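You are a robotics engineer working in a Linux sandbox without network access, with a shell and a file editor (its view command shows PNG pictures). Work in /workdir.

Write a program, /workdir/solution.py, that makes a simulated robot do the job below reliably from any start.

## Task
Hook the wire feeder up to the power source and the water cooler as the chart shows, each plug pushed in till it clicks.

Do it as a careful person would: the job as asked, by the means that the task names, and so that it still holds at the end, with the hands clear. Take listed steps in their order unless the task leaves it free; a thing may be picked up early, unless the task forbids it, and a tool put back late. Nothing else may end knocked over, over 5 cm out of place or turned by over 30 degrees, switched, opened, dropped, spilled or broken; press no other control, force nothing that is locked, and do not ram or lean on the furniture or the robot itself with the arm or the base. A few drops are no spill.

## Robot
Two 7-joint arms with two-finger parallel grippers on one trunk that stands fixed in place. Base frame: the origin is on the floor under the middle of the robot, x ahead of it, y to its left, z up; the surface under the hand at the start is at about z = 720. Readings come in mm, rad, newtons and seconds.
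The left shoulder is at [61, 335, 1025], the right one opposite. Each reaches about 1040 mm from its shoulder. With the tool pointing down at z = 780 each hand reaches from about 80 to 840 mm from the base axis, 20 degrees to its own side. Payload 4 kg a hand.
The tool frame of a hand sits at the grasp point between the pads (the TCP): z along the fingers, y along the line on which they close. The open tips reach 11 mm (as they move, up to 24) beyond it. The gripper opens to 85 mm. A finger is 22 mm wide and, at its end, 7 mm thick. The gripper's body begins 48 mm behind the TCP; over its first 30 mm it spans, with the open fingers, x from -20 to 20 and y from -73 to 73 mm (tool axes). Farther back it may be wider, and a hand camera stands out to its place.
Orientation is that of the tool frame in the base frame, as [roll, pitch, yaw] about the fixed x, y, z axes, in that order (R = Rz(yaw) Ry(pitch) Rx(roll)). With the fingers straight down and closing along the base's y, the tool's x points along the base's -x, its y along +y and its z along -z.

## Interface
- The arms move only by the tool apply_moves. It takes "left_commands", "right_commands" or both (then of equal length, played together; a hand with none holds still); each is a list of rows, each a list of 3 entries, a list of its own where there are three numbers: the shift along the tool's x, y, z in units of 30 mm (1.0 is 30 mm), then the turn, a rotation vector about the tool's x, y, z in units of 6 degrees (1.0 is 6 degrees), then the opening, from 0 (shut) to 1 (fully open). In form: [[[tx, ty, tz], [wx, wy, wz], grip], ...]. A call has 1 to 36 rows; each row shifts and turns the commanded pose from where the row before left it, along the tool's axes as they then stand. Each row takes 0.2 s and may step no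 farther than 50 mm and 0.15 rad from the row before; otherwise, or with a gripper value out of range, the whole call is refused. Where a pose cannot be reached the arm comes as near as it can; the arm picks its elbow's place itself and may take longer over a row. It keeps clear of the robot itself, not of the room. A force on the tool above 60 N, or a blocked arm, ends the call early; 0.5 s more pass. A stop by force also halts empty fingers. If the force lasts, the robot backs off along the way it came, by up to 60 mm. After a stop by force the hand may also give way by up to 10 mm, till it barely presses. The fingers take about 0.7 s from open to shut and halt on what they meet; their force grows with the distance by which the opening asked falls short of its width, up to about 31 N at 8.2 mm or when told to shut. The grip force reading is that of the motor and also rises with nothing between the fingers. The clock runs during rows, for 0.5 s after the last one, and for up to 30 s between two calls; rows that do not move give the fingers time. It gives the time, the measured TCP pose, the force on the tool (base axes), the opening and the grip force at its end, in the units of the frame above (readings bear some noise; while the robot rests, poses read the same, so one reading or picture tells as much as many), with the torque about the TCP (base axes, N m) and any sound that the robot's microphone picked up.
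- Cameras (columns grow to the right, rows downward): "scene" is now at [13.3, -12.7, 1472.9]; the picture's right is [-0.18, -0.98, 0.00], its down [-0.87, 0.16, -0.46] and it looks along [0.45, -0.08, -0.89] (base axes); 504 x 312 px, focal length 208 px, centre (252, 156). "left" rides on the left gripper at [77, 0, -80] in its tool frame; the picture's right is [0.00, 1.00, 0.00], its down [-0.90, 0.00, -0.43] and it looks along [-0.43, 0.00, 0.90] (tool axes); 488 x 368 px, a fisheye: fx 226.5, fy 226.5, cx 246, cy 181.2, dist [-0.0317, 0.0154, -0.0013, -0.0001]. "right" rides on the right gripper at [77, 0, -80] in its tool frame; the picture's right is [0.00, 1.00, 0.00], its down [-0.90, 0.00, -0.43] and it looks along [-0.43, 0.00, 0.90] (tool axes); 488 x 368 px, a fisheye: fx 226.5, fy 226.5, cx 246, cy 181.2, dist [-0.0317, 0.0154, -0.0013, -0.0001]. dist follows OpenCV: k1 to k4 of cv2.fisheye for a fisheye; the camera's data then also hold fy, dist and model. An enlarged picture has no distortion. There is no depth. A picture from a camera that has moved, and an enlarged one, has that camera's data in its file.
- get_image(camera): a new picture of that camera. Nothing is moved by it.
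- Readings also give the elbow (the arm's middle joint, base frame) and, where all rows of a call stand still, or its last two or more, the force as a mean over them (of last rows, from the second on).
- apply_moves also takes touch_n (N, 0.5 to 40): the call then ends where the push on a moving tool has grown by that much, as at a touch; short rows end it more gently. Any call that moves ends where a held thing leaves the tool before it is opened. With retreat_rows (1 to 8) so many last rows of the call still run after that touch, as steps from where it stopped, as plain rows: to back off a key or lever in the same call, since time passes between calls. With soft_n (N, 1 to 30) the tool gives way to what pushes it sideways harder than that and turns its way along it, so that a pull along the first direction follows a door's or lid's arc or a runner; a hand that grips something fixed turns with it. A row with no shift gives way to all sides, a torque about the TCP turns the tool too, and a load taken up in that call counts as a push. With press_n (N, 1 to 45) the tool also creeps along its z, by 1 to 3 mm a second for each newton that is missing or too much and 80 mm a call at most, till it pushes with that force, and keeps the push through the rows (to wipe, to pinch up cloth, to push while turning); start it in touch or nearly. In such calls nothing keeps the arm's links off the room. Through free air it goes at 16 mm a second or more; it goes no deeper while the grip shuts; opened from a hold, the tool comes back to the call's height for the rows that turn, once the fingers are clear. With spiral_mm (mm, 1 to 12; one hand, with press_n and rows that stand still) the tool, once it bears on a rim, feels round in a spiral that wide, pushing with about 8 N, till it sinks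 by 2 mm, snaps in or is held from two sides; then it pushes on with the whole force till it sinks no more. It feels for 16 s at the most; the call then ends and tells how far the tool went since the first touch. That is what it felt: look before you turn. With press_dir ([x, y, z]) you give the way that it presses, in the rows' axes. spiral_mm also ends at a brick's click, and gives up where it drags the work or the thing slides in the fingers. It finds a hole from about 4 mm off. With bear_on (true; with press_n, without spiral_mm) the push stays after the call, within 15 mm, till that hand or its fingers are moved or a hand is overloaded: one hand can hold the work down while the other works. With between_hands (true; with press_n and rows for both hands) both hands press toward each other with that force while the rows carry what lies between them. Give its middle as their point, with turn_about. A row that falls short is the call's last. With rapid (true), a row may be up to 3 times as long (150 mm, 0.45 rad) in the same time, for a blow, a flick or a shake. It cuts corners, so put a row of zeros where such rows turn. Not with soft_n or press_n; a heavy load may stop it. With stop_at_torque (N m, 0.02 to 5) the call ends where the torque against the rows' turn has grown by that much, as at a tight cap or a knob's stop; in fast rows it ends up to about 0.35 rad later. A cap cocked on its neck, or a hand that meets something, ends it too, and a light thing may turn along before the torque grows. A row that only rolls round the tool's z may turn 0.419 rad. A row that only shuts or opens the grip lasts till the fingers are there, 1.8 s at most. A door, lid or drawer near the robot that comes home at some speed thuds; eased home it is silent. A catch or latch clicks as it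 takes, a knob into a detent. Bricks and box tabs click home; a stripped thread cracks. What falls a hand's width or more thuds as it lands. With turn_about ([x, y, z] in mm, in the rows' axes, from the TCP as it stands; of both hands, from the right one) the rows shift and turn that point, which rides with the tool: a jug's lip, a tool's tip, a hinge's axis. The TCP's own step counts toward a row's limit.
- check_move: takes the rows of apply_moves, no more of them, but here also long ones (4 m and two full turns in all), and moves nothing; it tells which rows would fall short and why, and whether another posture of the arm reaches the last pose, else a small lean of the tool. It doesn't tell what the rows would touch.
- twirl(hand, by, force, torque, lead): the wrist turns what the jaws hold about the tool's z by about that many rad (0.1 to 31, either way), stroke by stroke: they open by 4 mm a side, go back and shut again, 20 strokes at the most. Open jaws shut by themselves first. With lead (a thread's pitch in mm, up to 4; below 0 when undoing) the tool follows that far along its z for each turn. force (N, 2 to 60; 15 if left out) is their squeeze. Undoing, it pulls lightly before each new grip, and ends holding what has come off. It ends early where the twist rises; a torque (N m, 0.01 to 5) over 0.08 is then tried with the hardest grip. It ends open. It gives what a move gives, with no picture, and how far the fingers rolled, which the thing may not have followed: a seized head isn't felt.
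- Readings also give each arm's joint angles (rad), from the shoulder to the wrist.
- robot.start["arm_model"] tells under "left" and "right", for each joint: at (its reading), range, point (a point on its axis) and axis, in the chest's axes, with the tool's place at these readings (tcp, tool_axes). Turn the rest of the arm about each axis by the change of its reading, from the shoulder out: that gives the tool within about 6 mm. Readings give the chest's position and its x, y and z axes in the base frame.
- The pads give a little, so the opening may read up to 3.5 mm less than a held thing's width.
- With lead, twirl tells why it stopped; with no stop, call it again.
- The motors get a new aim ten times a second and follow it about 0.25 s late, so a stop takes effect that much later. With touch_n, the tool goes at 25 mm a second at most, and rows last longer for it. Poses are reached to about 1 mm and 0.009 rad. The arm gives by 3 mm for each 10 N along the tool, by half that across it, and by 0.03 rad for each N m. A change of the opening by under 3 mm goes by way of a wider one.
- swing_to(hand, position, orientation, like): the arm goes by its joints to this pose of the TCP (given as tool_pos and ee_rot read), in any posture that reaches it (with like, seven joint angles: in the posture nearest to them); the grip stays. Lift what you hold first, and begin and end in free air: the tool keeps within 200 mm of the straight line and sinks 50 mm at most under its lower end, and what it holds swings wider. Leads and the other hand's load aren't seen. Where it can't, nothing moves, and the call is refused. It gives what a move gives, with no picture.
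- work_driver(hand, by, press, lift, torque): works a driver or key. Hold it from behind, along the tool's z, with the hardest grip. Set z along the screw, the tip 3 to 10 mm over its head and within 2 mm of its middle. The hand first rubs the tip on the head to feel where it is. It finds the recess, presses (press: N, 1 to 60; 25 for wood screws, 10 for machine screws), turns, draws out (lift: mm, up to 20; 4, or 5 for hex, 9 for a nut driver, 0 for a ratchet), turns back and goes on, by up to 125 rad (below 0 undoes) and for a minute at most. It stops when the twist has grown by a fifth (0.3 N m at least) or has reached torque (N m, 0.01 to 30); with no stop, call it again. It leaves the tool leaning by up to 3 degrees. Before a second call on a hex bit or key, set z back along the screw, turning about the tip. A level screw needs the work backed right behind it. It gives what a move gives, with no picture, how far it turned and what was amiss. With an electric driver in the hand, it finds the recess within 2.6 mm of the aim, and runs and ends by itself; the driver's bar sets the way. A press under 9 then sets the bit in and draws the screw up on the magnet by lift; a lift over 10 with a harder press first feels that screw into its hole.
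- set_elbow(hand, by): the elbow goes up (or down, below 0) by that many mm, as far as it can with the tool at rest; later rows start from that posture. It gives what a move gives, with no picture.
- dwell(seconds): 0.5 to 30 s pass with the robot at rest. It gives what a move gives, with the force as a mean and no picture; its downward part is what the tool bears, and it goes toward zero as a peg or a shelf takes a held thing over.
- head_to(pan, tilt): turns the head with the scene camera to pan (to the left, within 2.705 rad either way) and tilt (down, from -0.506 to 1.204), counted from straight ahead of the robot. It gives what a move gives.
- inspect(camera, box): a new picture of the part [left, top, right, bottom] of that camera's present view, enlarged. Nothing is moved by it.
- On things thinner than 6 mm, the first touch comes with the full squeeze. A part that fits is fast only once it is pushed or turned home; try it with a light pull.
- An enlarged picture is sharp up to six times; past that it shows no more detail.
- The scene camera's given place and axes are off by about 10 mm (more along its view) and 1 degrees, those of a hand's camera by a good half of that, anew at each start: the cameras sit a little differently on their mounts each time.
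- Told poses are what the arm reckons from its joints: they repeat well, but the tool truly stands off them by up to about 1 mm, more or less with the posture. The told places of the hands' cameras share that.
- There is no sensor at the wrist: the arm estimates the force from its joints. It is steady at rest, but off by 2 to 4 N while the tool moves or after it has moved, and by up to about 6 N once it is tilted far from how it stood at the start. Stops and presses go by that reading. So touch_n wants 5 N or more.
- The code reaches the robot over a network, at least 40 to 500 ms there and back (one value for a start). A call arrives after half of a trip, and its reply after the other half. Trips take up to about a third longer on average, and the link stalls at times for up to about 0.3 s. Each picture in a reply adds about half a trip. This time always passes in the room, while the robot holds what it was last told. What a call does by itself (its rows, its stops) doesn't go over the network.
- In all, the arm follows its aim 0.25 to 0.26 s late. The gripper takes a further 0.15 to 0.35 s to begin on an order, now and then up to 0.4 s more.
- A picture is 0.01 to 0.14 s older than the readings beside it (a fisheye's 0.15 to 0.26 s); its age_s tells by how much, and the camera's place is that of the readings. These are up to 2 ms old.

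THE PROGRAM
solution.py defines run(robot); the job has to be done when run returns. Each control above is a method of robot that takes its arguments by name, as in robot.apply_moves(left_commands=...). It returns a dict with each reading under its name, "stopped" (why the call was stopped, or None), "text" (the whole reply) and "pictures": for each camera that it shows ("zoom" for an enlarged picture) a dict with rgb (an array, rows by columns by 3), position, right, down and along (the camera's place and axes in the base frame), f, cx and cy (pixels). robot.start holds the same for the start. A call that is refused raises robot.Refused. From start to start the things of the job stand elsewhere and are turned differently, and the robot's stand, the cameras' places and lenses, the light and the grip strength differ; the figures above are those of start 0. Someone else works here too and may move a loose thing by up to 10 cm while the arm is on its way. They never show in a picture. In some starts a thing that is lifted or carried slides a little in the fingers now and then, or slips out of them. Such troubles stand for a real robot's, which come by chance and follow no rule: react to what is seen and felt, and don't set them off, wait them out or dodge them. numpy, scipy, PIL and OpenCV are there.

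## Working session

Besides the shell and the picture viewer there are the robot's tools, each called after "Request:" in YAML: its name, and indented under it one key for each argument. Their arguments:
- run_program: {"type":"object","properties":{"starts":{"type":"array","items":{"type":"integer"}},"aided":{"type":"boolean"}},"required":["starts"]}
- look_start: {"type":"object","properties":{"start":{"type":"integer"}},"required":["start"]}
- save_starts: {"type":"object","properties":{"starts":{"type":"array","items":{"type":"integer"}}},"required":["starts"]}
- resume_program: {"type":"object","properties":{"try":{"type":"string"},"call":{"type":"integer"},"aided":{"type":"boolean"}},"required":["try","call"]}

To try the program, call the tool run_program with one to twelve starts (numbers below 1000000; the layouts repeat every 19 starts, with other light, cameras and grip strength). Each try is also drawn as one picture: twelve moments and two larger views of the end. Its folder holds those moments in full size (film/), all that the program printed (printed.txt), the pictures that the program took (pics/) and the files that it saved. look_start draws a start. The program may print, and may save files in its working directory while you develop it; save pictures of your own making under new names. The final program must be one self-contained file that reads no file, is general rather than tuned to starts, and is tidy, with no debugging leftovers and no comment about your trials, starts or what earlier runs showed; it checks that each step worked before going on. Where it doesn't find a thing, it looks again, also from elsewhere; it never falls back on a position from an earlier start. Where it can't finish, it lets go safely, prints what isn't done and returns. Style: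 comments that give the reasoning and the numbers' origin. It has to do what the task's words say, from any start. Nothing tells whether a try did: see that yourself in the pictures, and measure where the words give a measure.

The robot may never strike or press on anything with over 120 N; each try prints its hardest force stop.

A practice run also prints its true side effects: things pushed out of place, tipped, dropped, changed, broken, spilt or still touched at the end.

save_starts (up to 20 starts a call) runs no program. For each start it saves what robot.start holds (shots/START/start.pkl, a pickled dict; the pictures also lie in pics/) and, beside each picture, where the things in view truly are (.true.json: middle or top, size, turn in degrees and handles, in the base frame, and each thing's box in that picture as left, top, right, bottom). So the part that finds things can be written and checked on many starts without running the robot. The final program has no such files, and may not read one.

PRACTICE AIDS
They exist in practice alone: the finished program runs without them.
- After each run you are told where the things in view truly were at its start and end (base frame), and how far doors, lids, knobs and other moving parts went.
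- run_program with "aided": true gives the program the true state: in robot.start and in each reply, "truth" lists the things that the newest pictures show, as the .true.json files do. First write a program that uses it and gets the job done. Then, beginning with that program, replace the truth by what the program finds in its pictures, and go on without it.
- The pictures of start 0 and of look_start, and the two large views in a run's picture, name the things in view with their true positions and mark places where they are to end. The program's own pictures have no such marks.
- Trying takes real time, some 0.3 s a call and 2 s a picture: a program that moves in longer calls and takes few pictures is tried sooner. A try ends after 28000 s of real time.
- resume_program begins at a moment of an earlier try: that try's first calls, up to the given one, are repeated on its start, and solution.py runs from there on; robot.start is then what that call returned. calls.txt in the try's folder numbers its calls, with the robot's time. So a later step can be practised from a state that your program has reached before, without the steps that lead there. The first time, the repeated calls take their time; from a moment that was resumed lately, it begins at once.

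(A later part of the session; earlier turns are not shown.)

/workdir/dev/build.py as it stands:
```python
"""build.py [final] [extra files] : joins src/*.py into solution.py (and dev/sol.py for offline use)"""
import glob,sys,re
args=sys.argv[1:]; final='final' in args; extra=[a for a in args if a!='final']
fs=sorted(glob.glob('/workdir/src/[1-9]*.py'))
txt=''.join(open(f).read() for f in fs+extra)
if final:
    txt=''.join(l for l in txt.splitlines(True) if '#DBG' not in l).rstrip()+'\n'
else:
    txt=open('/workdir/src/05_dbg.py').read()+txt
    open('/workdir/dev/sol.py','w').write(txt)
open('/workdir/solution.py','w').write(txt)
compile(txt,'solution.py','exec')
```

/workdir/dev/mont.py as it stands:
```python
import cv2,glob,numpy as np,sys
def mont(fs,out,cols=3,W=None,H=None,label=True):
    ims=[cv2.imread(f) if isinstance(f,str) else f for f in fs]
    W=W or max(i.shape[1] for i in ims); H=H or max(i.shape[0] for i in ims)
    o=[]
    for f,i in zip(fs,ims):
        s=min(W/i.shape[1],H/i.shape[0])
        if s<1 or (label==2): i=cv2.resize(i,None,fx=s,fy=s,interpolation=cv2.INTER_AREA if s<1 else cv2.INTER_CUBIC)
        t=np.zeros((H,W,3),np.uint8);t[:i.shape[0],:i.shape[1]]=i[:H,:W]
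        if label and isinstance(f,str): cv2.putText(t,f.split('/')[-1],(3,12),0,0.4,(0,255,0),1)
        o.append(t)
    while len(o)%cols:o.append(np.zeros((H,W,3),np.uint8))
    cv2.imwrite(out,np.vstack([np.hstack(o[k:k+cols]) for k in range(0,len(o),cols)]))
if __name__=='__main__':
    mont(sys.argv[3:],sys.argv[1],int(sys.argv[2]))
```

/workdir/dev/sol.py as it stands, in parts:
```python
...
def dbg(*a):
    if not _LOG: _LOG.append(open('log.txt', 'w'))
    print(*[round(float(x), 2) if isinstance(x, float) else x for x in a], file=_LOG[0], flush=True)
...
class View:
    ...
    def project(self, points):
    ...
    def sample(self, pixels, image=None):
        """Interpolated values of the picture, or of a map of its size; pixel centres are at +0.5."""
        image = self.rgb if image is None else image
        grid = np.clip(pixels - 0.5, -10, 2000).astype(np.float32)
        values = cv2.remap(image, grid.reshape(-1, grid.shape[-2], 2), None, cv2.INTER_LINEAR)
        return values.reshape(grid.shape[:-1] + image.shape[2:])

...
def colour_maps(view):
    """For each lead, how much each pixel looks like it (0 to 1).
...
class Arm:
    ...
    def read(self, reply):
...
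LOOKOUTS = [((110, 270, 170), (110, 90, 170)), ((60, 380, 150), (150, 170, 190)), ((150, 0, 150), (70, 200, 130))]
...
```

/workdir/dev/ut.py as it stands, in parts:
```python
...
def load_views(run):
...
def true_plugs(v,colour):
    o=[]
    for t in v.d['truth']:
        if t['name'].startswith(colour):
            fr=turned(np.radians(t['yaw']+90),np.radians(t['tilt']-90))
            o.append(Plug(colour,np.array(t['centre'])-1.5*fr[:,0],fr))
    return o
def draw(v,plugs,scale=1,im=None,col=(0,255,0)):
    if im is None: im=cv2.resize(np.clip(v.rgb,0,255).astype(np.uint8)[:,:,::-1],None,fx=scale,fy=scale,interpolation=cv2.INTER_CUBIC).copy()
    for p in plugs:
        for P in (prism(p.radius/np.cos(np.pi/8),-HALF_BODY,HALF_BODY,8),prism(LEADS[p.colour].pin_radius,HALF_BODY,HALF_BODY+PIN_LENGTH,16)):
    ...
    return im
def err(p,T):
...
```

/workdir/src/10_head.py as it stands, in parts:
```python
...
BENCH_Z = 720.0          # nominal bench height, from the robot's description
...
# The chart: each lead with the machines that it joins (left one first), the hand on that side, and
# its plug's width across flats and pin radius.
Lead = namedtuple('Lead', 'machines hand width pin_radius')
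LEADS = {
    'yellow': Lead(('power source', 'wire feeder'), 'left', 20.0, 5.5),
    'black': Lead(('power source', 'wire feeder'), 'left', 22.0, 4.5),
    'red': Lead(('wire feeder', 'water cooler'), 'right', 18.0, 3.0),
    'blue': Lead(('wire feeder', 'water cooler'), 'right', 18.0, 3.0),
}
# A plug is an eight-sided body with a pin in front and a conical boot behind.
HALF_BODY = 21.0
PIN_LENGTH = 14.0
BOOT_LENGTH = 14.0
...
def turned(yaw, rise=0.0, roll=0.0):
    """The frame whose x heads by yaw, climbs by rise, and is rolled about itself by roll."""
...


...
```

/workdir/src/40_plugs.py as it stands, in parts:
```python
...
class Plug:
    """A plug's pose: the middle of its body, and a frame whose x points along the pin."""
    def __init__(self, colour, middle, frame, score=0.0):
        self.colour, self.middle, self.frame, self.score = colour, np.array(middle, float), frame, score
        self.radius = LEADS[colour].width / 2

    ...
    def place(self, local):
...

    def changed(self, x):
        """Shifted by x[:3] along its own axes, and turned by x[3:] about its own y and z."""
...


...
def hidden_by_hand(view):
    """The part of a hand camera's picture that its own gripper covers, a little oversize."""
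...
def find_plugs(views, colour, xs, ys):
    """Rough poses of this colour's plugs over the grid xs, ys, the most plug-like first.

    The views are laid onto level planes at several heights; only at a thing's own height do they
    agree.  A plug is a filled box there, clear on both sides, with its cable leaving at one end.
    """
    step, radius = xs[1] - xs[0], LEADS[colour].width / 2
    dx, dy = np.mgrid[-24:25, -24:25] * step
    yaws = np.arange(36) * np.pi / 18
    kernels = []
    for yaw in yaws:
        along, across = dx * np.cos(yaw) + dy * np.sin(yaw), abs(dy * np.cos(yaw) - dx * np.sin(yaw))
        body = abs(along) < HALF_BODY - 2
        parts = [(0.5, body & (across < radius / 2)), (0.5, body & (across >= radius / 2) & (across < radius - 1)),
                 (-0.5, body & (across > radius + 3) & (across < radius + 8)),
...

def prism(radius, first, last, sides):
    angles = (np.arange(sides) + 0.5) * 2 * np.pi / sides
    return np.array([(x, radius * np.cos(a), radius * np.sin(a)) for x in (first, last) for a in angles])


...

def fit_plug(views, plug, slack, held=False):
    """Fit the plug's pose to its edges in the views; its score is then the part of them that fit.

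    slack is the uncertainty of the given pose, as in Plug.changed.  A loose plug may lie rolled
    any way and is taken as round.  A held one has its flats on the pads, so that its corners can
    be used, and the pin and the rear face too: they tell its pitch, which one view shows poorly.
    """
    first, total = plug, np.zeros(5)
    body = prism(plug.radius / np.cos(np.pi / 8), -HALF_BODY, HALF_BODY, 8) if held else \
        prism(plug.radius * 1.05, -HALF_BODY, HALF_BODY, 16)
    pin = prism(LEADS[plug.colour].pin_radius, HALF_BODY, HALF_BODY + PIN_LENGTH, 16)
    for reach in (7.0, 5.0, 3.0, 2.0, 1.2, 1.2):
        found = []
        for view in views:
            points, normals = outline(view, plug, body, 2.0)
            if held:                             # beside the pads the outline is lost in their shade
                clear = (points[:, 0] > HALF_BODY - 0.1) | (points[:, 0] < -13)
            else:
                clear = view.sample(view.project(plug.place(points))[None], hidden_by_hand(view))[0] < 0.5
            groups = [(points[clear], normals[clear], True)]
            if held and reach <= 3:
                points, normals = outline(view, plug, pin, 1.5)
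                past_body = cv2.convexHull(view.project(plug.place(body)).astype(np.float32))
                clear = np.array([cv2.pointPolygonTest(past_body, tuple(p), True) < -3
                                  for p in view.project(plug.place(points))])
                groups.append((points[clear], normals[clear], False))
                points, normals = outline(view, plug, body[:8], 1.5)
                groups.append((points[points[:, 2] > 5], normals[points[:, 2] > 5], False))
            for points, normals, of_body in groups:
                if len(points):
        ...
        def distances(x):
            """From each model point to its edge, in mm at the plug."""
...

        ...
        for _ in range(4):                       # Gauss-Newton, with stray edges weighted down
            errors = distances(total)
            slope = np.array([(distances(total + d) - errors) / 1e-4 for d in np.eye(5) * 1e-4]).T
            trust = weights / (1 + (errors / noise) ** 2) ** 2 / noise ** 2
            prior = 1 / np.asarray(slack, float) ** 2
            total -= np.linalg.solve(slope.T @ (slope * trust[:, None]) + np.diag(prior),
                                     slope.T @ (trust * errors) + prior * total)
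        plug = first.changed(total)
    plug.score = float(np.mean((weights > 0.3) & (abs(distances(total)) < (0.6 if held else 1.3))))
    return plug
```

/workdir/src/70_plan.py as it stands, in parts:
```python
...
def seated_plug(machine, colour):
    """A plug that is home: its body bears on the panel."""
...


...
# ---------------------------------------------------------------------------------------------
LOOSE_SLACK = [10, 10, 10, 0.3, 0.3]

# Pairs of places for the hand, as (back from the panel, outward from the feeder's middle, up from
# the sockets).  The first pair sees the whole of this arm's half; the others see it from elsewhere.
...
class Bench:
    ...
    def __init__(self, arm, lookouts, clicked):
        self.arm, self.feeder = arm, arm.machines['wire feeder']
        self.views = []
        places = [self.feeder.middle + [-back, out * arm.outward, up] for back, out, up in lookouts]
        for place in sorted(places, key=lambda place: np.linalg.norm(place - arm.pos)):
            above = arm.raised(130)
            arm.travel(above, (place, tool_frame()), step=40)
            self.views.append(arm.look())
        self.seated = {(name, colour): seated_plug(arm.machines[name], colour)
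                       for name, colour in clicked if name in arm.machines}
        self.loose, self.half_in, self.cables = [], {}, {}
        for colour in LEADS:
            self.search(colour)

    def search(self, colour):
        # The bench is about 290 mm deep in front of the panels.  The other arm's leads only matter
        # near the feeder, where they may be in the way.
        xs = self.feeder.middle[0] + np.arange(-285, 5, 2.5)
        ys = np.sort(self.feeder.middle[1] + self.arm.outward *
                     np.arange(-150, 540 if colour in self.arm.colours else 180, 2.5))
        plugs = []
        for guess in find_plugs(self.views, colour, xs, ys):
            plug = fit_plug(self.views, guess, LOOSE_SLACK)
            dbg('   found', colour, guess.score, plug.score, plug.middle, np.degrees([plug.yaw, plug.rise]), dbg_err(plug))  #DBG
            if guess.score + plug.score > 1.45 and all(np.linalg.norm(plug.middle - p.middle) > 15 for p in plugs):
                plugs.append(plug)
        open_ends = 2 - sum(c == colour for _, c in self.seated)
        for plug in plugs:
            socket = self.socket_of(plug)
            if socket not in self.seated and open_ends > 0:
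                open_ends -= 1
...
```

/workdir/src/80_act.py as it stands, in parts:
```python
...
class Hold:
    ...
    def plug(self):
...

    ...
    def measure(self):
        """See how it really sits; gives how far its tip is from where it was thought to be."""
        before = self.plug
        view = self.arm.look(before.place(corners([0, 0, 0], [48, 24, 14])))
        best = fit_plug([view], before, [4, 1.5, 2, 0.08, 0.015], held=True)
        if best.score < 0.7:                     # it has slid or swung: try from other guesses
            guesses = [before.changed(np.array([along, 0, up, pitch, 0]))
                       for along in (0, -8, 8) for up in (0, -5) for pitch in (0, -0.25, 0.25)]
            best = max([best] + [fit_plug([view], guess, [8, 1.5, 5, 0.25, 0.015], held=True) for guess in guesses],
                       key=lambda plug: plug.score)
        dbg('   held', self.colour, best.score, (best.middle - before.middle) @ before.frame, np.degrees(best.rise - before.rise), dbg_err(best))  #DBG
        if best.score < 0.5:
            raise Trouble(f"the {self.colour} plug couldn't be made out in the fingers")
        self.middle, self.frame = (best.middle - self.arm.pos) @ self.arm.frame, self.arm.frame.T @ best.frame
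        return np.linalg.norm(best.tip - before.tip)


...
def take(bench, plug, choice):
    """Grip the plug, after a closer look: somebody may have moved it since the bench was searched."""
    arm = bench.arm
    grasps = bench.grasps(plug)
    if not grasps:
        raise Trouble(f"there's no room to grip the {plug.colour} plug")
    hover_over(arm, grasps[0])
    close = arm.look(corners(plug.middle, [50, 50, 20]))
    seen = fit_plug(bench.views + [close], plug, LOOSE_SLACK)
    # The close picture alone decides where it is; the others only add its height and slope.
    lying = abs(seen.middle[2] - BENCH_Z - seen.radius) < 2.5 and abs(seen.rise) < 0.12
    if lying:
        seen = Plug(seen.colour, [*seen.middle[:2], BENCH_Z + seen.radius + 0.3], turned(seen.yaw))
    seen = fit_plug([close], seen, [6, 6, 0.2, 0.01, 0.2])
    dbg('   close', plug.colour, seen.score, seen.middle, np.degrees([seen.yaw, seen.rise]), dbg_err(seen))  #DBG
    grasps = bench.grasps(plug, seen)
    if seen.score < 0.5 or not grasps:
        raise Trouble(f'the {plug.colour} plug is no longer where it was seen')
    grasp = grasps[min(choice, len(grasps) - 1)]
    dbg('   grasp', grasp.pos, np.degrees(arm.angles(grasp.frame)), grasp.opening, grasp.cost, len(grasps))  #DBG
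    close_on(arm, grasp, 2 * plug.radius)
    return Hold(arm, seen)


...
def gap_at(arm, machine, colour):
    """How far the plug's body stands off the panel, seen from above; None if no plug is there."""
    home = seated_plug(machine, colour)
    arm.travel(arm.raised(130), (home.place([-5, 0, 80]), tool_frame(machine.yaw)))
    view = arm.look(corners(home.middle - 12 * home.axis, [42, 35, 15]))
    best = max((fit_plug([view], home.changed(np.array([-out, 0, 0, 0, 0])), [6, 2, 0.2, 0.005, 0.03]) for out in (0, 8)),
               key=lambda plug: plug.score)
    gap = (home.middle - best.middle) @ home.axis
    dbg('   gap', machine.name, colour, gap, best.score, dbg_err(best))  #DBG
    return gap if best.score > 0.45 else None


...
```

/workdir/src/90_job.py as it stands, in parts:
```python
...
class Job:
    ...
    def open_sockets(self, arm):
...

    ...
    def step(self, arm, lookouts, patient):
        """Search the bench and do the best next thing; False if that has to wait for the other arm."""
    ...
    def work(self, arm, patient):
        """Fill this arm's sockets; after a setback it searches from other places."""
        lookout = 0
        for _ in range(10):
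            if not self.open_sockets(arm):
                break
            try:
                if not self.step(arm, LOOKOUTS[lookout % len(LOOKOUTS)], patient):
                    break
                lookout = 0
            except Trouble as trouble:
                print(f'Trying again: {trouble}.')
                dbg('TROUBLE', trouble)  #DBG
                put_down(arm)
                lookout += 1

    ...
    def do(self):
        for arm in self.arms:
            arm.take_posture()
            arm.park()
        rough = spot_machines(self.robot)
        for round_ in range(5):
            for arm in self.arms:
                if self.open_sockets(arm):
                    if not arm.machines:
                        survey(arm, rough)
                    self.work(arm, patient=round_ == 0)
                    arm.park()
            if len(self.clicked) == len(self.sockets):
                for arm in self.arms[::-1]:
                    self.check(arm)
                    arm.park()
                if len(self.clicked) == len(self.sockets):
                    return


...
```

```bash
cd /workdir && python3 - <<'EOF'
s=open('src/10_head.py').read()
s=s.replace("""# its plug's width across flats and pin radius.
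Lead = namedtuple('Lead', 'machines hand width pin_radius')""","""# the radii of its plug's body (to the corners) and pin.
Lead = namedtuple('Lead', 'machines hand radius pin_radius')""")
s=s.replace("'left', 20.0, 5.5","'left', 11.0, 5.5").replace("'left', 22.0, 4.5","'left', 12.0, 4.5").replace("'right', 18.0, 3.0","'right', 10.0, 3.0")
s=s.replace("HALF_BODY = 21.0\n","TO_FLATS = np.cos(np.pi / 8)\nHALF_BODY = 21.0\n")
open('src/10_head.py','w').write(s)
s=open('src/40_plugs.py').read()
s=s.replace("self.radius = LEADS[colour].width / 2","self.radius = LEADS[colour].radius * TO_FLATS")
s=s.replace("step, radius = xs[1] - xs[0], LEADS[colour].width / 2","step, radius = xs[1] - xs[0], LEADS[colour].radius * TO_FLATS")
s=s.replace("""def prism(radius, first, last, sides):
    angles = (np.arange(sides) + 0.5) * 2 * np.pi / sides
""","""def prism(radius, first, last, sides, roll=0.0):
    angles = (np.arange(sides) + 0.5) * 2 * np.pi / sides + roll
""")
old=s[s.index("def fit_plug("):s.index("    pin = prism(")]
new='''def fit_plug(views, plug, slack, state='loose', roll=0.0):
    """Fit the plug's pose to its edges in the views; its score is then the part of them that fit.

    slack is the uncertainty of the given pose, as in Plug.changed.  A loose or seated plug is taken
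    as round, as it may be rolled any way.  A held one is near enough for its corners to be used, and
    its pin and rear face too: they tell its pitch, which one view otherwise shows poorly.
    """
    first, total, held = plug, np.zeros(5), state == 'held'
    radius = LEADS[plug.colour].radius
    body = prism(radius, -HALF_BODY, HALF_BODY, 8, roll) if held else prism(0.97 * radius, -HALF_BODY, HALF_BODY, 16)
'''
s=s.replace(old,new)
s=s.replace("""                clear = view.sample(view.project(plug.place(points))[None], hidden_by_hand(view))[0] < 0.5
""","""                clear = view.sample(view.project(plug.place(points))[None], hidden_by_hand(view))[0] < 0.5
            if state == 'seated':                # its front merges with the ring of the same colour
                clear &= points[:, 0] < 5
""")
s+='''def fit_loose(views, guess):
    """As fit_plug, but the plug is taken to lie flat on the bench unless the views speak against it."""
    free = fit_plug(views, guess, [10, 10, 10, 0.3, 0.3])
    # It is let down along the nearest camera's line of sight, so that it stays in place in that picture.
    sight = free.middle - min((view.pos for view in views), key=lambda pos: np.linalg.norm(pos - free.middle))
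    middle = free.middle + sight * (BENCH_Z + free.radius + 0.3 - free.middle[2]) / sight[2]
    flat = fit_plug(views, Plug(free.colour, middle, turned(free.yaw)), [10, 10, 0.2, 0.01, 0.3])
    return flat if flat.score > free.score - 0.08 else free


'''
open('src/40_plugs.py','w').write(s)
s=open('src/70_plan.py').read()
s=s.replace("LOOSE_SLACK = [10, 10, 10, 0.3, 0.3]\n\n","").replace("fit_plug(self.views, guess, LOOSE_SLACK)","fit_loose(self.views, guess)")
s=s.replace("""        self.views = []
        places""","""        self.views = []
        arm.grip = 1.0                           # open, the fingers hide less
        places""")
open('src/70_plan.py','w').write(s)
s=open('src/80_act.py').read()
old=s[s.index("    seen = fit_plug(bench.views + [close]"):s.index("    dbg('   close'")]
new='''    # The close picture alone decides where it is; the others only add its height and slope.
    seen = fit_plug([close], fit_loose(bench.views + [close], plug), [6, 6, 0.2, 0.01, 0.2])
'''
s=s.replace(old,new)
old=s[s.index("        best = fit_plug([view], before"):s.index("        dbg('   held'")]
new='''        best = fit_held(view, before)
'''
s=s.replace(old,new)
s=s.replace("[6, 2, 0.2, 0.005, 0.03]) for out in (0, 8)),\n               key","[6, 2, 0.2, 0.005, 0.03], 'seated')\n                for out in (0, 8)), key")
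open('src/80_act.py','w').write(s)
s=open('src/40_plugs.py').read()
s+='''def fit_held(view, guess):
    """As fit_plug, for a plug that the pads hold by its flats or its corners, and that may have slid."""
    def best_of(guesses, slack, rolls):
        return max((fit_plug([view], plug, slack, 'held', roll) for plug in guesses for roll in rolls),
                   key=lambda plug: plug.score)

    rolls = np.arange(4) * np.pi / 16
    best = best_of([guess], [4, 2, 1.5, 0.08, 0.015], rolls)
    if best.score < 0.7:
        others = [guess.changed(np.array([along, 0, up, pitch, 0]))
                  for along in (0, -8, 8) for up in (0, -5) for pitch in (0, -0.25, 0.25)]
        slid = best_of([best_of(others, [8, 2, 5, 0.25, 0.015], rolls[::2])], [8, 2, 5, 0.25, 0.015], rolls)
        best = slid if slid.score > best.score + 0.05 else best
    return best


'''
open('src/40_plugs.py','w').write(s)
EOF
python3 dev/build.py
sed -i "s/np.array(t\['centre'\])-1.5\*fr/np.array(t['centre'])-1.0*fr/" dev/ut.py
cat > dev/t_held.py <<'EOF'
from ut import *
ims=[]
for run in sys.argv[1:]:
    V=load_views(run);L=open(f'runs/{run}/log.txt').read().split('\n')
    for l in L:
        if l.startswith('      view'):last=int(l.split()[1])
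        if l.startswith('   held'):
            c=l.split()[1];v=V[last];T=true_plugs(v,c)
            t=min(T,key=lambda t:np.linalg.norm(t.middle-v.tool_pos))
            g=Plug(c,t.middle,t.frame);t0=time.time()
            p=fit_held(v,g)
            print(run,last,c,v.opening,round(p.score,2),err(p,T),[round(fit_plug([v],g,[4,2,1.5,.08,.015],'held',r).score,2) for r in np.arange(4)*np.pi/16],'t%.1f'%(time.time()-t0))
            ims.append(draw(v,[p]))
        if l.startswith('   gap'):
            w=l.split();name=' '.join(w[1:3]);c=w[3];v=V[last];home=seated_plug(v.machines[name],c)
            p=fit_plug([v],home,[6,2,.2,.005,.03],'seated')
            print(run,last,c,'gap',round((home.middle-p.middle)@home.axis,1),round(p.score,2))
mont(ims[:12],'v/a.png',4,380,380)
EOF
python3 dev/t_held.py 010_start16
```

```text
010_start16 16 yellow 20.5 0.92 [-0.4   0.    0.71 -0.44  0.03] [0.92, 0.81, 0.73, 0.78] t0.2
010_start16 17 yellow gap -0.1 0.89
010_start16 21 yellow 22.1 0.87 [ 0.04  0.41  0.11  0.12 -0.55] [0.69, 0.83, 0.87, 0.73] t0.1
010_start16 22 yellow 22.1 0.87 [-0.23  0.47  0.26 -0.25 -0.01] [0.69, 0.78, 0.87, 0.71] t0.1
010_start16 23 yellow gap -0.1 0.82
010_start16 27 black 23.7 0.78 [ 0.25  0.25  0.   -0.26 -0.07] [0.62, 0.78, 0.71, 0.5] t0.1
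010_start16 28 black gap 0.4 0.89
010_start16 55 red 18.4 0.91 [ 0.02  2.2   0.68  0.21 -0.07] [0.91, 0.91, 0.76, 0.91] t0.1
010_start16 56 red 18.4 0.91 [-0.32  1.63  0.82  0.18 -0.  ] [0.91, 0.91, 0.76, 0.91] t0.1
010_start16 57 red gap 0.2 0.91
010_start16 61 red 19.6 0.89 [-0.7   1.79  0.82  0.   -0.36] [0.89, 0.89, 0.87, 0.74] t0.2
010_start16 62 red 19.6 0.91 [ 0.21  1.47  0.06 -0.63 -0.1 ] [0.89, 0.91, 0.87, 0.72] t0.1
010_start16 63 red gap -0.3 0.91
010_start16 67 blue 18.4 0.91 [-0.43  2.02  0.74 -0.34 -0.18] [0.91, 0.87, 0.74, 0.89] t0.2
010_start16 68 blue 18.4 0.91 [-0.73  1.47 -0.03  0.21 -0.37] [0.91, 0.89, 0.76, 0.89] t0.2
010_start16 69 blue gap 0.0 0.89
010_start16 73 blue 18.4 0.91 [ 0.25  1.72  0.27 -0.33 -0.57] [0.91, 0.87, 0.74, 0.87] t0.1
010_start16 74 blue gap 0.2 0.91
```

```bash
cd /workdir && python3 - <<'EOF'
s=open('src/40_plugs.py').read()
s=s.replace("plug.score = float(np.mean((weights > 0.3) & (abs(distances(total)) < (0.6 if held else 1.3))))","plug.score = float(np.mean((weights > 0.3) / (1 + (distances(total) / (0.6 if held else 1.3)) ** 4)))")
open('src/40_plugs.py','w').write(s)
s=open('src/90_job.py').read()
s=s.replace("""            if not self.open_sockets(arm):
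                break
            try:
                if not self.step(arm, LOOKOUTS[lookout % len(LOOKOUTS)], patient):""","""            if not self.open_sockets(arm) or lookout == len(LOOKOUTS):
                break
            try:
                if not self.step(arm, LOOKOUTS[lookout], patient):""")
s=s.replace("for round_ in range(5):","for round_ in range(3):")
open('src/90_job.py','w').write(s)
EOF
python3 dev/build.py
```

```text
(no output)
```

Request:
run_program:
  starts: [7,6,8,14]
  aided: true

```text
start 7: the program ran to its end; ended at 477 s after 247 calls; force stops 0; side effects: none; picture: runs/011_start7/film.png
truly, at the start (base frame, mm): black power lead middle [440.0, 181.0, 725.0]; black power lead plug middle [579.0, 325.0, 731.0], turned -93.0 degrees; black power lead plug middle [561.0, 21.0, 731.0], turned -93.0 degrees; yellow control lead middle [541.0, 86.0, 724.0]; yellow control lead plug middle [587.0, 184.0, 730.0], turned -65.0 degrees; yellow control lead plug middle [651.0, 43.0, 730.0], turned -66.0 degrees; blue hose middle [469.0, -130.0, 724.0]; blue hose plug middle [541.0, -310.0, 729.0], turned -106.0 degrees; blue hose plug middle [645.0, -30.0, 729.0], turned -108.0 degrees; red hose middle [613.0, -129.0, 725.0]; red hose plug middle [578.0, -230.0, 729.0], turned -155.0 degrees; red hose plug middle [701.0, -186.0, 729.0], turned -170.0 degrees; hook-up chart middle [888.0, 10.0, 960.0], turned -93.0 degrees
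truly, at the end (base frame, mm): black power lead middle [567.0, 192.0, 747.0]; black power lead plug middle [694.0, 345.0, 770.0], turned -90.0 degrees; black power lead plug middle [694.0, 40.0, 770.0], turned -90.0 degrees; yellow control lead middle [612.0, 194.0, 766.0]; yellow control lead plug middle [694.0, 265.0, 771.0], turned -90.0 degrees; yellow control lead plug middle [694.0, 110.0, 770.0], turned -90.0 degrees; blue hose middle [567.0, -183.0, 745.0]; blue hose plug middle [694.0, -335.0, 770.0], turned -90.0 degrees; blue hose plug middle [694.0, -30.0, 769.0], turned -91.0 degrees; red hose middle [612.0, -177.0, 769.0]; red hose plug middle [694.0, -255.0, 770.0], turned -90.0 degrees; red hose plug middle [694.0, -100.0, 770.0], turned -90.0 degrees
All eight plugs are clicked in.

start 6: the program ran to its end; ended at 438 s after 267 calls; force stops 0; side effects: none; picture: runs/011_start6/film.png
truly, at the start (base frame, mm): black power lead middle [345.0, 167.0, 725.0]; black power lead plug middle [465.0, 327.0, 731.0], turned -87.0 degrees; black power lead plug middle [484.0, 23.0, 731.0], turned -86.0 degrees; yellow control lead middle [396.0, 203.0, 724.0]; yellow control lead plug middle [504.0, 234.0, 730.0], turned -117.0 degrees; yellow control lead plug middle [434.0, 96.0, 730.0], turned -117.0 degrees; blue hose middle [443.0, -145.0, 724.0]; blue hose plug middle [572.0, -290.0, 729.0], turned -91.0 degrees; blue hose plug middle [576.0, 15.0, 729.0], turned -90.0 degrees; red hose middle [497.0, -102.0, 725.0]; red hose plug middle [583.0, -175.0, 729.0], turned -87.0 degrees; red hose plug middle [574.0, -21.0, 729.0], turned -87.0 degrees; hook-up chart middle [781.0, 23.0, 960.0], turned -93.0 degrees
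truly, at the end (base frame, mm): black power lead middle [467.0, 193.0, 747.0]; black power lead plug middle [594.0, 345.0, 770.0], turned -90.0 degrees; black power lead plug middle [594.0, 40.0, 770.0], turned -90.0 degrees; yellow control lead middle [512.0, 187.0, 765.0]; yellow control lead plug middle [594.0, 265.0, 771.0], turned -90.0 degrees; yellow control lead plug middle [594.0, 110.0, 770.0], turned -90.0 degrees; blue hose middle [467.0, -191.0, 743.0]; blue hose plug middle [594.0, -335.0, 770.0], turned -90.0 degrees; blue hose plug middle [594.0, -30.0, 770.0], turned -90.0 degrees; red hose middle [512.0, -177.0, 770.0]; red hose plug middle [595.0, -255.0, 770.0], turned -90.0 degrees; red hose plug middle [594.0, -100.0, 770.0], turned -90.0 degrees
All eight plugs are clicked in.

start 8: the program ran to its end; ended at 449 s after 238 calls; force stops 0; side effects: none; picture: runs/011_start8/film.png
truly, at the start (base frame, mm): black power lead middle [481.0, 207.0, 725.0]; black power lead plug middle [573.0, 381.0, 731.0], turned -76.0 degrees; black power lead plug middle [645.0, 85.0, 731.0], turned -76.0 degrees; yellow control lead middle [560.0, 325.0, 724.0]; yellow control lead plug middle [674.0, 349.0, 730.0], turned -123.0 degrees; yellow control lead plug middle [589.0, 219.0, 730.0], turned -123.0 degrees; blue hose middle [384.0, -108.0, 714.0]; blue hose plug middle [523.0, -249.0, 730.0], turned -85.0 degrees; blue hose plug middle [501.0, 52.0, 730.0], turned -87.0 degrees; red hose middle [491.0, -71.0, 725.0]; red hose plug middle [555.0, -164.0, 729.0], turned -102.0 degrees; red hose plug middle [587.0, -12.0, 729.0], turned -102.0 degrees
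truly, at the end (base frame, mm): black power lead middle [566.0, 247.0, 748.0]; black power lead plug middle [694.0, 395.0, 770.0], turned -90.0 degrees; black power lead plug middle [694.0, 90.0, 770.0], turned -90.0 degrees; yellow control lead middle [612.0, 233.0, 763.0]; yellow control lead plug middle [694.0, 315.0, 770.0], turned -90.0 degrees; yellow control lead plug middle [694.0, 160.0, 770.0], turned -90.0 degrees; blue hose middle [568.0, -132.0, 744.0]; blue hose plug middle [695.0, -285.0, 770.0], turned -90.0 degrees; blue hose plug middle [694.0, 20.0, 770.0], turned -90.0 degrees; red hose middle [613.0, -127.0, 765.0]; red hose plug middle [695.0, -205.0, 770.0], turned -90.0 degrees; red hose plug middle [695.0, -50.0, 770.0], turned -90.0 degrees
All eight plugs are clicked in.

start 14: the program ran to its end; ended at 603 s after 279 calls; force stops 0; side effects: none; picture: runs/011_start14/film.png
truly, at the start (base frame, mm): black power lead middle [351.0, 236.0, 727.0]; black power lead plug middle [484.0, 396.0, 731.0], turned -87.0 degrees; black power lead plug middle [476.0, 90.0, 731.0], turned -85.0 degrees; yellow control lead middle [335.0, 141.0, 724.0]; yellow control lead plug middle [432.0, 197.0, 730.0], turned -103.0 degrees; yellow control lead plug middle [398.0, 45.0, 730.0], turned -106.0 degrees; blue hose middle [378.0, -137.0, 724.0]; blue hose plug middle [496.0, -300.0, 729.0], turned -95.0 degrees; blue hose plug middle [520.0, 4.0, 729.0], turned -95.0 degrees; red hose middle [409.0, -157.0, 725.0]; red hose plug middle [495.0, -230.0, 729.0], turned -87.0 degrees; red hose plug middle [487.0, -75.0, 729.0], turned -87.0 degrees; hook-up chart middle [770.0, 45.0, 960.0], turned -94.0 degrees
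truly, at the end (base frame, mm): black power lead middle [497.0, 269.0, 740.0]; black power lead plug middle [643.0, 489.0, 731.0], turned -56.0 degrees; black power lead plug middle [490.0, 11.0, 731.0], turned -152.0 degrees; yellow control lead middle [512.0, 238.0, 760.0]; yellow control lead plug middle [594.0, 315.0, 769.0], turned -90.0 degrees; yellow control lead plug middle [594.0, 160.0, 770.0], turned -90.0 degrees; blue hose middle [468.0, -133.0, 742.0]; blue hose plug middle [594.0, -285.0, 770.0], turned -90.0 degrees; blue hose plug middle [594.0, 20.0, 769.0], turned -90.0 degrees; red hose middle [512.0, -127.0, 765.0]; red hose plug middle [594.0, -205.0, 770.0], turned -90.0 degrees; red hose plug middle [594.0, -50.0, 770.0], turned -90.0 degrees
Trying again: the black plug is no longer where it was seen.
Trying again: the black plug is no longer where it was seen.
Trying again: the black plug is no longer where it was seen.
Trying again: the fingers shut to 11 mm instead of 8.
Trying again: the black plug couldn't be made out in the fingers.
Trying again: the black plug sits too badly in the fingers.
Trying again: the fingers met something 26 mm above the grip.
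Trying again: no loose plug is seen on the left.
Trying again: no loose plug is seen on the left.
Trying again: the fingers met something 20 mm above the grip.
Not plugged in: black at the power source, black at the wire feeder.
```

```bash
cd /workdir; cat > dev/show.sh <<'EOF'
#!/bin/bash
# show.sh RUN : the log without moves, views and detections
grep -v "      mv\|      view\|   found" runs/$1/log.txt | cut -c1-${2:-150}
EOF
chmod +x dev/show.sh; dev/show.sh 011_start14 | head -70
```

```text
swung left [-1.35  0.23 -1.36  1.68 -2.91 -1.42 -0.04] 13.7 None
swung right [-1.35  0.22 -1.35  1.68 -2.92 -1.41 -0.03] 30.1 None
survey left [-1.53  1.98  8.05  0.01  0.   -0.  ] 32 [(array([615.61, 353.83, 770.11]), -0.09993202567783874), (array([615.35,  53.97, 770.11]), -0.03
connect yellow wire feeder False
   close yellow 0.93 [397.83  44.63 730.44] [-15.75  -0.  ] ERR [-0.1 -0.4  0.4  0.2 -0. ]
   grasp [396.21  45.09 747.16] [-15.75   5.73  -0.  ] 36.33 0.0 54
   held yellow 0.9 [-0.42 -0.72  0.44] 0.23 ERR [ 0.3 -0.3  0.5 -0.1  0.4]
   depth 5.89
   depth 13.71 True
   gap wire feeder yellow -0.27 0.89 ERR [ 0.7 -0.9  0.1 -0.1  0. ]
connect yellow power source False
   close yellow 0.94 [408.03 267.27 730.59] [55.09  0.23] ERR [-0.6 -0.4 -0.4 -0.9  0.2]
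   grasp [407.04 265.85 747.2 ] [55.09  5.96 -0.  ] 36.33 0.0 54
   held yellow 0.89 [ 1.01 -0.35  0.53] -0.23 ERR [-0.2 -0.9  0.5 -0.1  0. ]
   depth 0.87
   depth 14.07 True
   gap power source yellow -0.05 0.88 ERR [ 0.6 -1.5  0.1 -0.6 -0. ]
connect black wire feeder False
   close black 0.49 [588.22  81.02 731.43] [-44.85  -0.09] ERR [ 0.2  1.6  0.4  0.1 -0.1]
TROUBLE the black plug is no longer where it was seen
connect black wire feeder False
   close black 0.48 [588.1   81.2  731.29] [-45.08   0.3 ] ERR [-0.1  1.6  0.3 -0.1  0.3]
TROUBLE the black plug is no longer where it was seen
connect black wire feeder False
   close black 0.48 [588.46  80.89 731.04] [-44.78  -0.1 ] ERR [ 0.4  1.7  0.   0.2 -0.1]
TROUBLE the black plug is no longer where it was seen
survey right [ 3.45 -0.64 -8.58 -0.    0.    0.01] 41 [(array([614.39,  52.96, 770.38]), -0.042478928531500974), (array([ 614.13, -246.95,  770.38]), 
connect red wire feeder False
   close red 0.95 [486.25 -77.05 729.39] [2.75 0.17] ERR [-0.8 -2.   0.4 -0.2  0.2]
   grasp [484.41 -77.14 747.24] [2.75 5.9  0.  ] 34.48 0.0 54
   held red 0.9 [-0.42 -1.39  0.08] -0.12 ERR [-1.1 -1.2 -0.1 -0.2  0. ]
   depth 6.15
   depth 14.17 True
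   gap wire feeder red 0.21 0.91 ERR [-0.9 -1.9  0.4 -0.2  0. ]
connect red water cooler False
   close red 0.94 [ 505.35 -234.95  729.63] [-36.4  -0. ] ERR [ 0.6 -2.  -0.4 -0.4 -0. ]
   grasp [ 503.93 -233.91  747.21] [-36.4    5.73   0.  ] 34.48 0.0 54
   held red 0.88 [-1.95 -1.13  0.71] 0.04 ERR [-1.5 -1.2  0.3  0.1 -0.2]
   held red 0.89 [-0.56 -0.17 -0.09] -0.13 ERR [-1.2 -1.5  0.1  0.1  0.3]
   depth 4.71
   depth 13.66 True
   gap water cooler red -0.02 0.91 ERR [-0.8 -1.9  0.4 -0.1 -0. ]
connect blue wire feeder False
   close blue 0.95 [519.32   2.68 729.46] [-4.72  0.08] ERR [-0.6 -1.4  0.5  0.3  0.1]
   grasp [517.52   2.83 747.23] [-4.72  5.81  0.  ] 34.48 0.0 53
   held blue 0.91 [-0.91 -1.04 -0.25] -0.01 ERR [-0.8 -1.8  0.1 -0.5  0.1]
   depth 5.62
   depth 13.76 True
   gap wire feeder blue -0.04 0.91 ERR [-0.6 -1.7  0.4 -0.1  0. ]
connect blue water cooler False
   close blue 0.95 [ 494.89 -303.16  729.24] [-13.1    0.27] ERR [-0.6 -2.4  0.2 -0.1  0.3]
   grasp [ 493.04 -302.73  747.25] [-13.1   6.    0. ] 34.48 0.0 54
   held blue 0.89 [-0.55 -1.04  0.34] -0.22 ERR [-1.5 -2.1  0.1  0.  -0.2]
   depth 5.93
   depth 14.36 True
   gap water cooler blue 0.16 0.91 ERR [-1.  -1.7  0.4 -0.1  0. ]
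pull black
   cable grasp [552.56 106.24 748.03] [-31.72   5.73  14.32] 24.0 2.5
TROUBLE the fingers shut to 11 mm instead of 8
connect black wire feeder False
   close black 0.54 [588.63  75.98 731.57] [-44.99   0.37] ERR [ 1.2  1.1 -0.4  0.   0.4]
   grasp [572.51  83.91 751.9 ] [-44.99  26.16  14.32] 30.17 8.03 6
   held black 0.5 [-0.89 -0.03 -0.39] -1.75 ERR [ 0.8  0.9 -0.4  2.3 -0.7]
TROUBLE the black plug couldn't be made out in the fingers
connect black wire feeder False
   close black 0.9 [558.97  48.51 731.36] [-41.46   0.08] ERR [ 1.  -1.1 -0.6 -0.5  0.1]
   grasp [542.39  55.37 751.91] [-41.46  25.86  14.32] 38.17 6.7 13
   held black 0.53 [-1.54 -0.28  0.62] -2.02 ERR [-0.9  0.2  0.6  1.7  0.8]
TROUBLE the black plug sits too badly in the fingers
connect black wire feeder False
```

View /workdir/runs/011_start14/film.png

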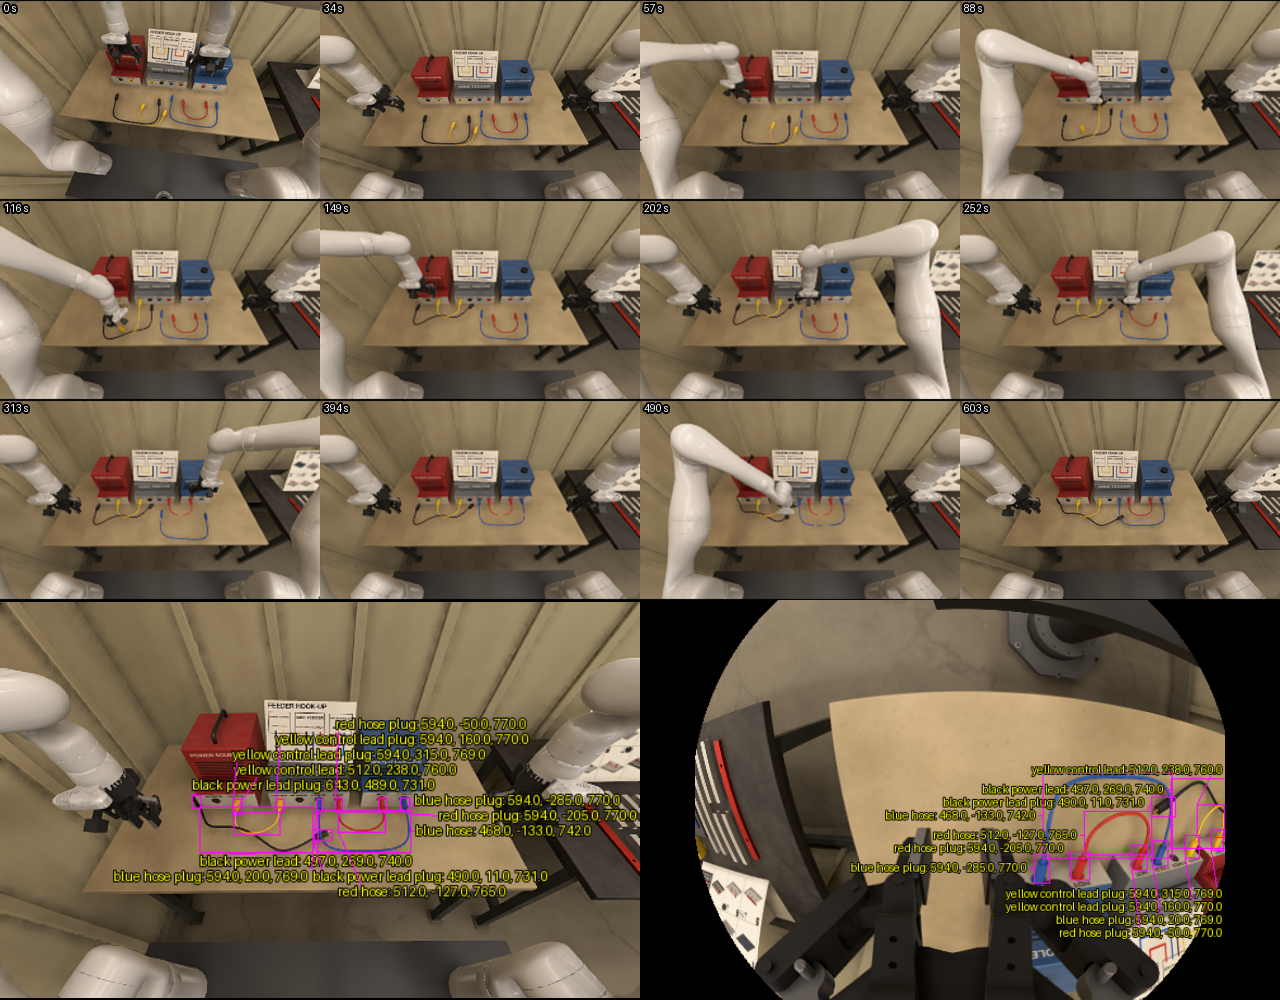

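```bash
cd /workdir && grep -v "   found" runs/011_start14/log.txt | awk '/^      view/{v=$2;next} /^      mv/{next} {print v": "$0}' | cut -c1-130 | sed -n '18,26p;58,90p'; cat > dev/vw.py <<'EOF'
"""vw.py RUN cols size nums... : montage of logged views, with true plugs if t given"""
from ut import *
V=load_views(sys.argv[1]);cols=int(sys.argv[2]);S=int(sys.argv[3]);ims=[]
for n in sys.argv[4:]:
    v=V[int(n.rstrip('tm'))]
    if n.endswith('m'):
        m=colour_maps(v);im=sum(m[c][...,None]*np.array(k) for c,k in dict(yellow=(0,255,255),red=(0,0,255),blue=(255,80,0),black=(150,150,150)).items())
        im[...,1]+=60*hidden_by_hand(v);ims.append(np.clip(im,0,255).astype(np.uint8))
    else: ims.append(draw(v,[p for c in LEADS for p in true_plugs(v,c)] if n.endswith('t') else []))
H=int(max(i.shape[0]*min(1,S/max(i.shape[:2])) for i in ims))+1
mont(ims,'v/a.png',cols,S,H)
EOF
```

```text
24: connect black wire feeder False
25:    close black 0.49 [588.22  81.02 731.43] [-44.85  -0.09] ERR [ 0.2  1.6  0.4  0.1 -0.1]
25: TROUBLE the black plug is no longer where it was seen
27: connect black wire feeder False
28:    close black 0.48 [588.1   81.2  731.29] [-45.08   0.3 ] ERR [-0.1  1.6  0.3 -0.1  0.3]
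28: TROUBLE the black plug is no longer where it was seen
30: connect black wire feeder False
31:    close black 0.48 [588.46  80.89 731.04] [-44.78  -0.1 ] ERR [ 0.4  1.7  0.   0.2 -0.1]
31: TROUBLE the black plug is no longer where it was seen
65:    cable grasp [552.56 106.24 748.03] [-31.72   5.73  14.32] 24.0 2.5
65: TROUBLE the fingers shut to 11 mm instead of 8
67: connect black wire feeder False
68:    close black 0.54 [588.63  75.98 731.57] [-44.99   0.37] ERR [ 1.2  1.1 -0.4  0.   0.4]
68:    grasp [572.51  83.91 751.9 ] [-44.99  26.16  14.32] 30.17 8.03 6
69:    held black 0.5 [-0.89 -0.03 -0.39] -1.75 ERR [ 0.8  0.9 -0.4  2.3 -0.7]
69: TROUBLE the black plug couldn't be made out in the fingers
71: connect black wire feeder False
72:    close black 0.9 [558.97  48.51 731.36] [-41.46   0.08] ERR [ 1.  -1.1 -0.6 -0.5  0.1]
72:    grasp [542.39  55.37 751.91] [-41.46  25.86  14.32] 38.17 6.7 13
73:    held black 0.53 [-1.54 -0.28  0.62] -2.02 ERR [-0.9  0.2  0.6  1.7  0.8]
73: TROUBLE the black plug sits too badly in the fingers
75: connect black wire feeder False
76:    close black 0.9 [557.16  40.93 731.08] [-43.89  -0.04] ERR [ 1.6  0.  -0.9  0.1 -0. ]
76:    grasp [546.04  51.63 748.55] [-43.89  25.78  -0.  ] 38.17 4.64 6
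76: TROUBLE the fingers met something 26 mm above the grip
78: pull black
78:    cable grasp [523.71  71.7  746.06] [-42.14   5.73   0.  ] 24.0 0.0
80: TROUBLE no loose plug is seen on the left
82: TROUBLE no loose plug is seen on the left
84: connect black wire feeder False
85:    close black 0.78 [490.21  10.53 731.39] [-62.35  -0.07] ERR [ 0.5 -0.   0.4  0.6 -0.1]
85:    grasp [484.89   9.94 750.82] [-62.35   5.73  14.32] 38.17 2.5 42
85: TROUBLE the fingers met something 20 mm above the grip
```

```bash
cd /workdir && python3 dev/vw.py 011_start14 4 400 13 14 19 24 25 25m 69t 73t 76 78 80 85
```

```text
(no output)
```

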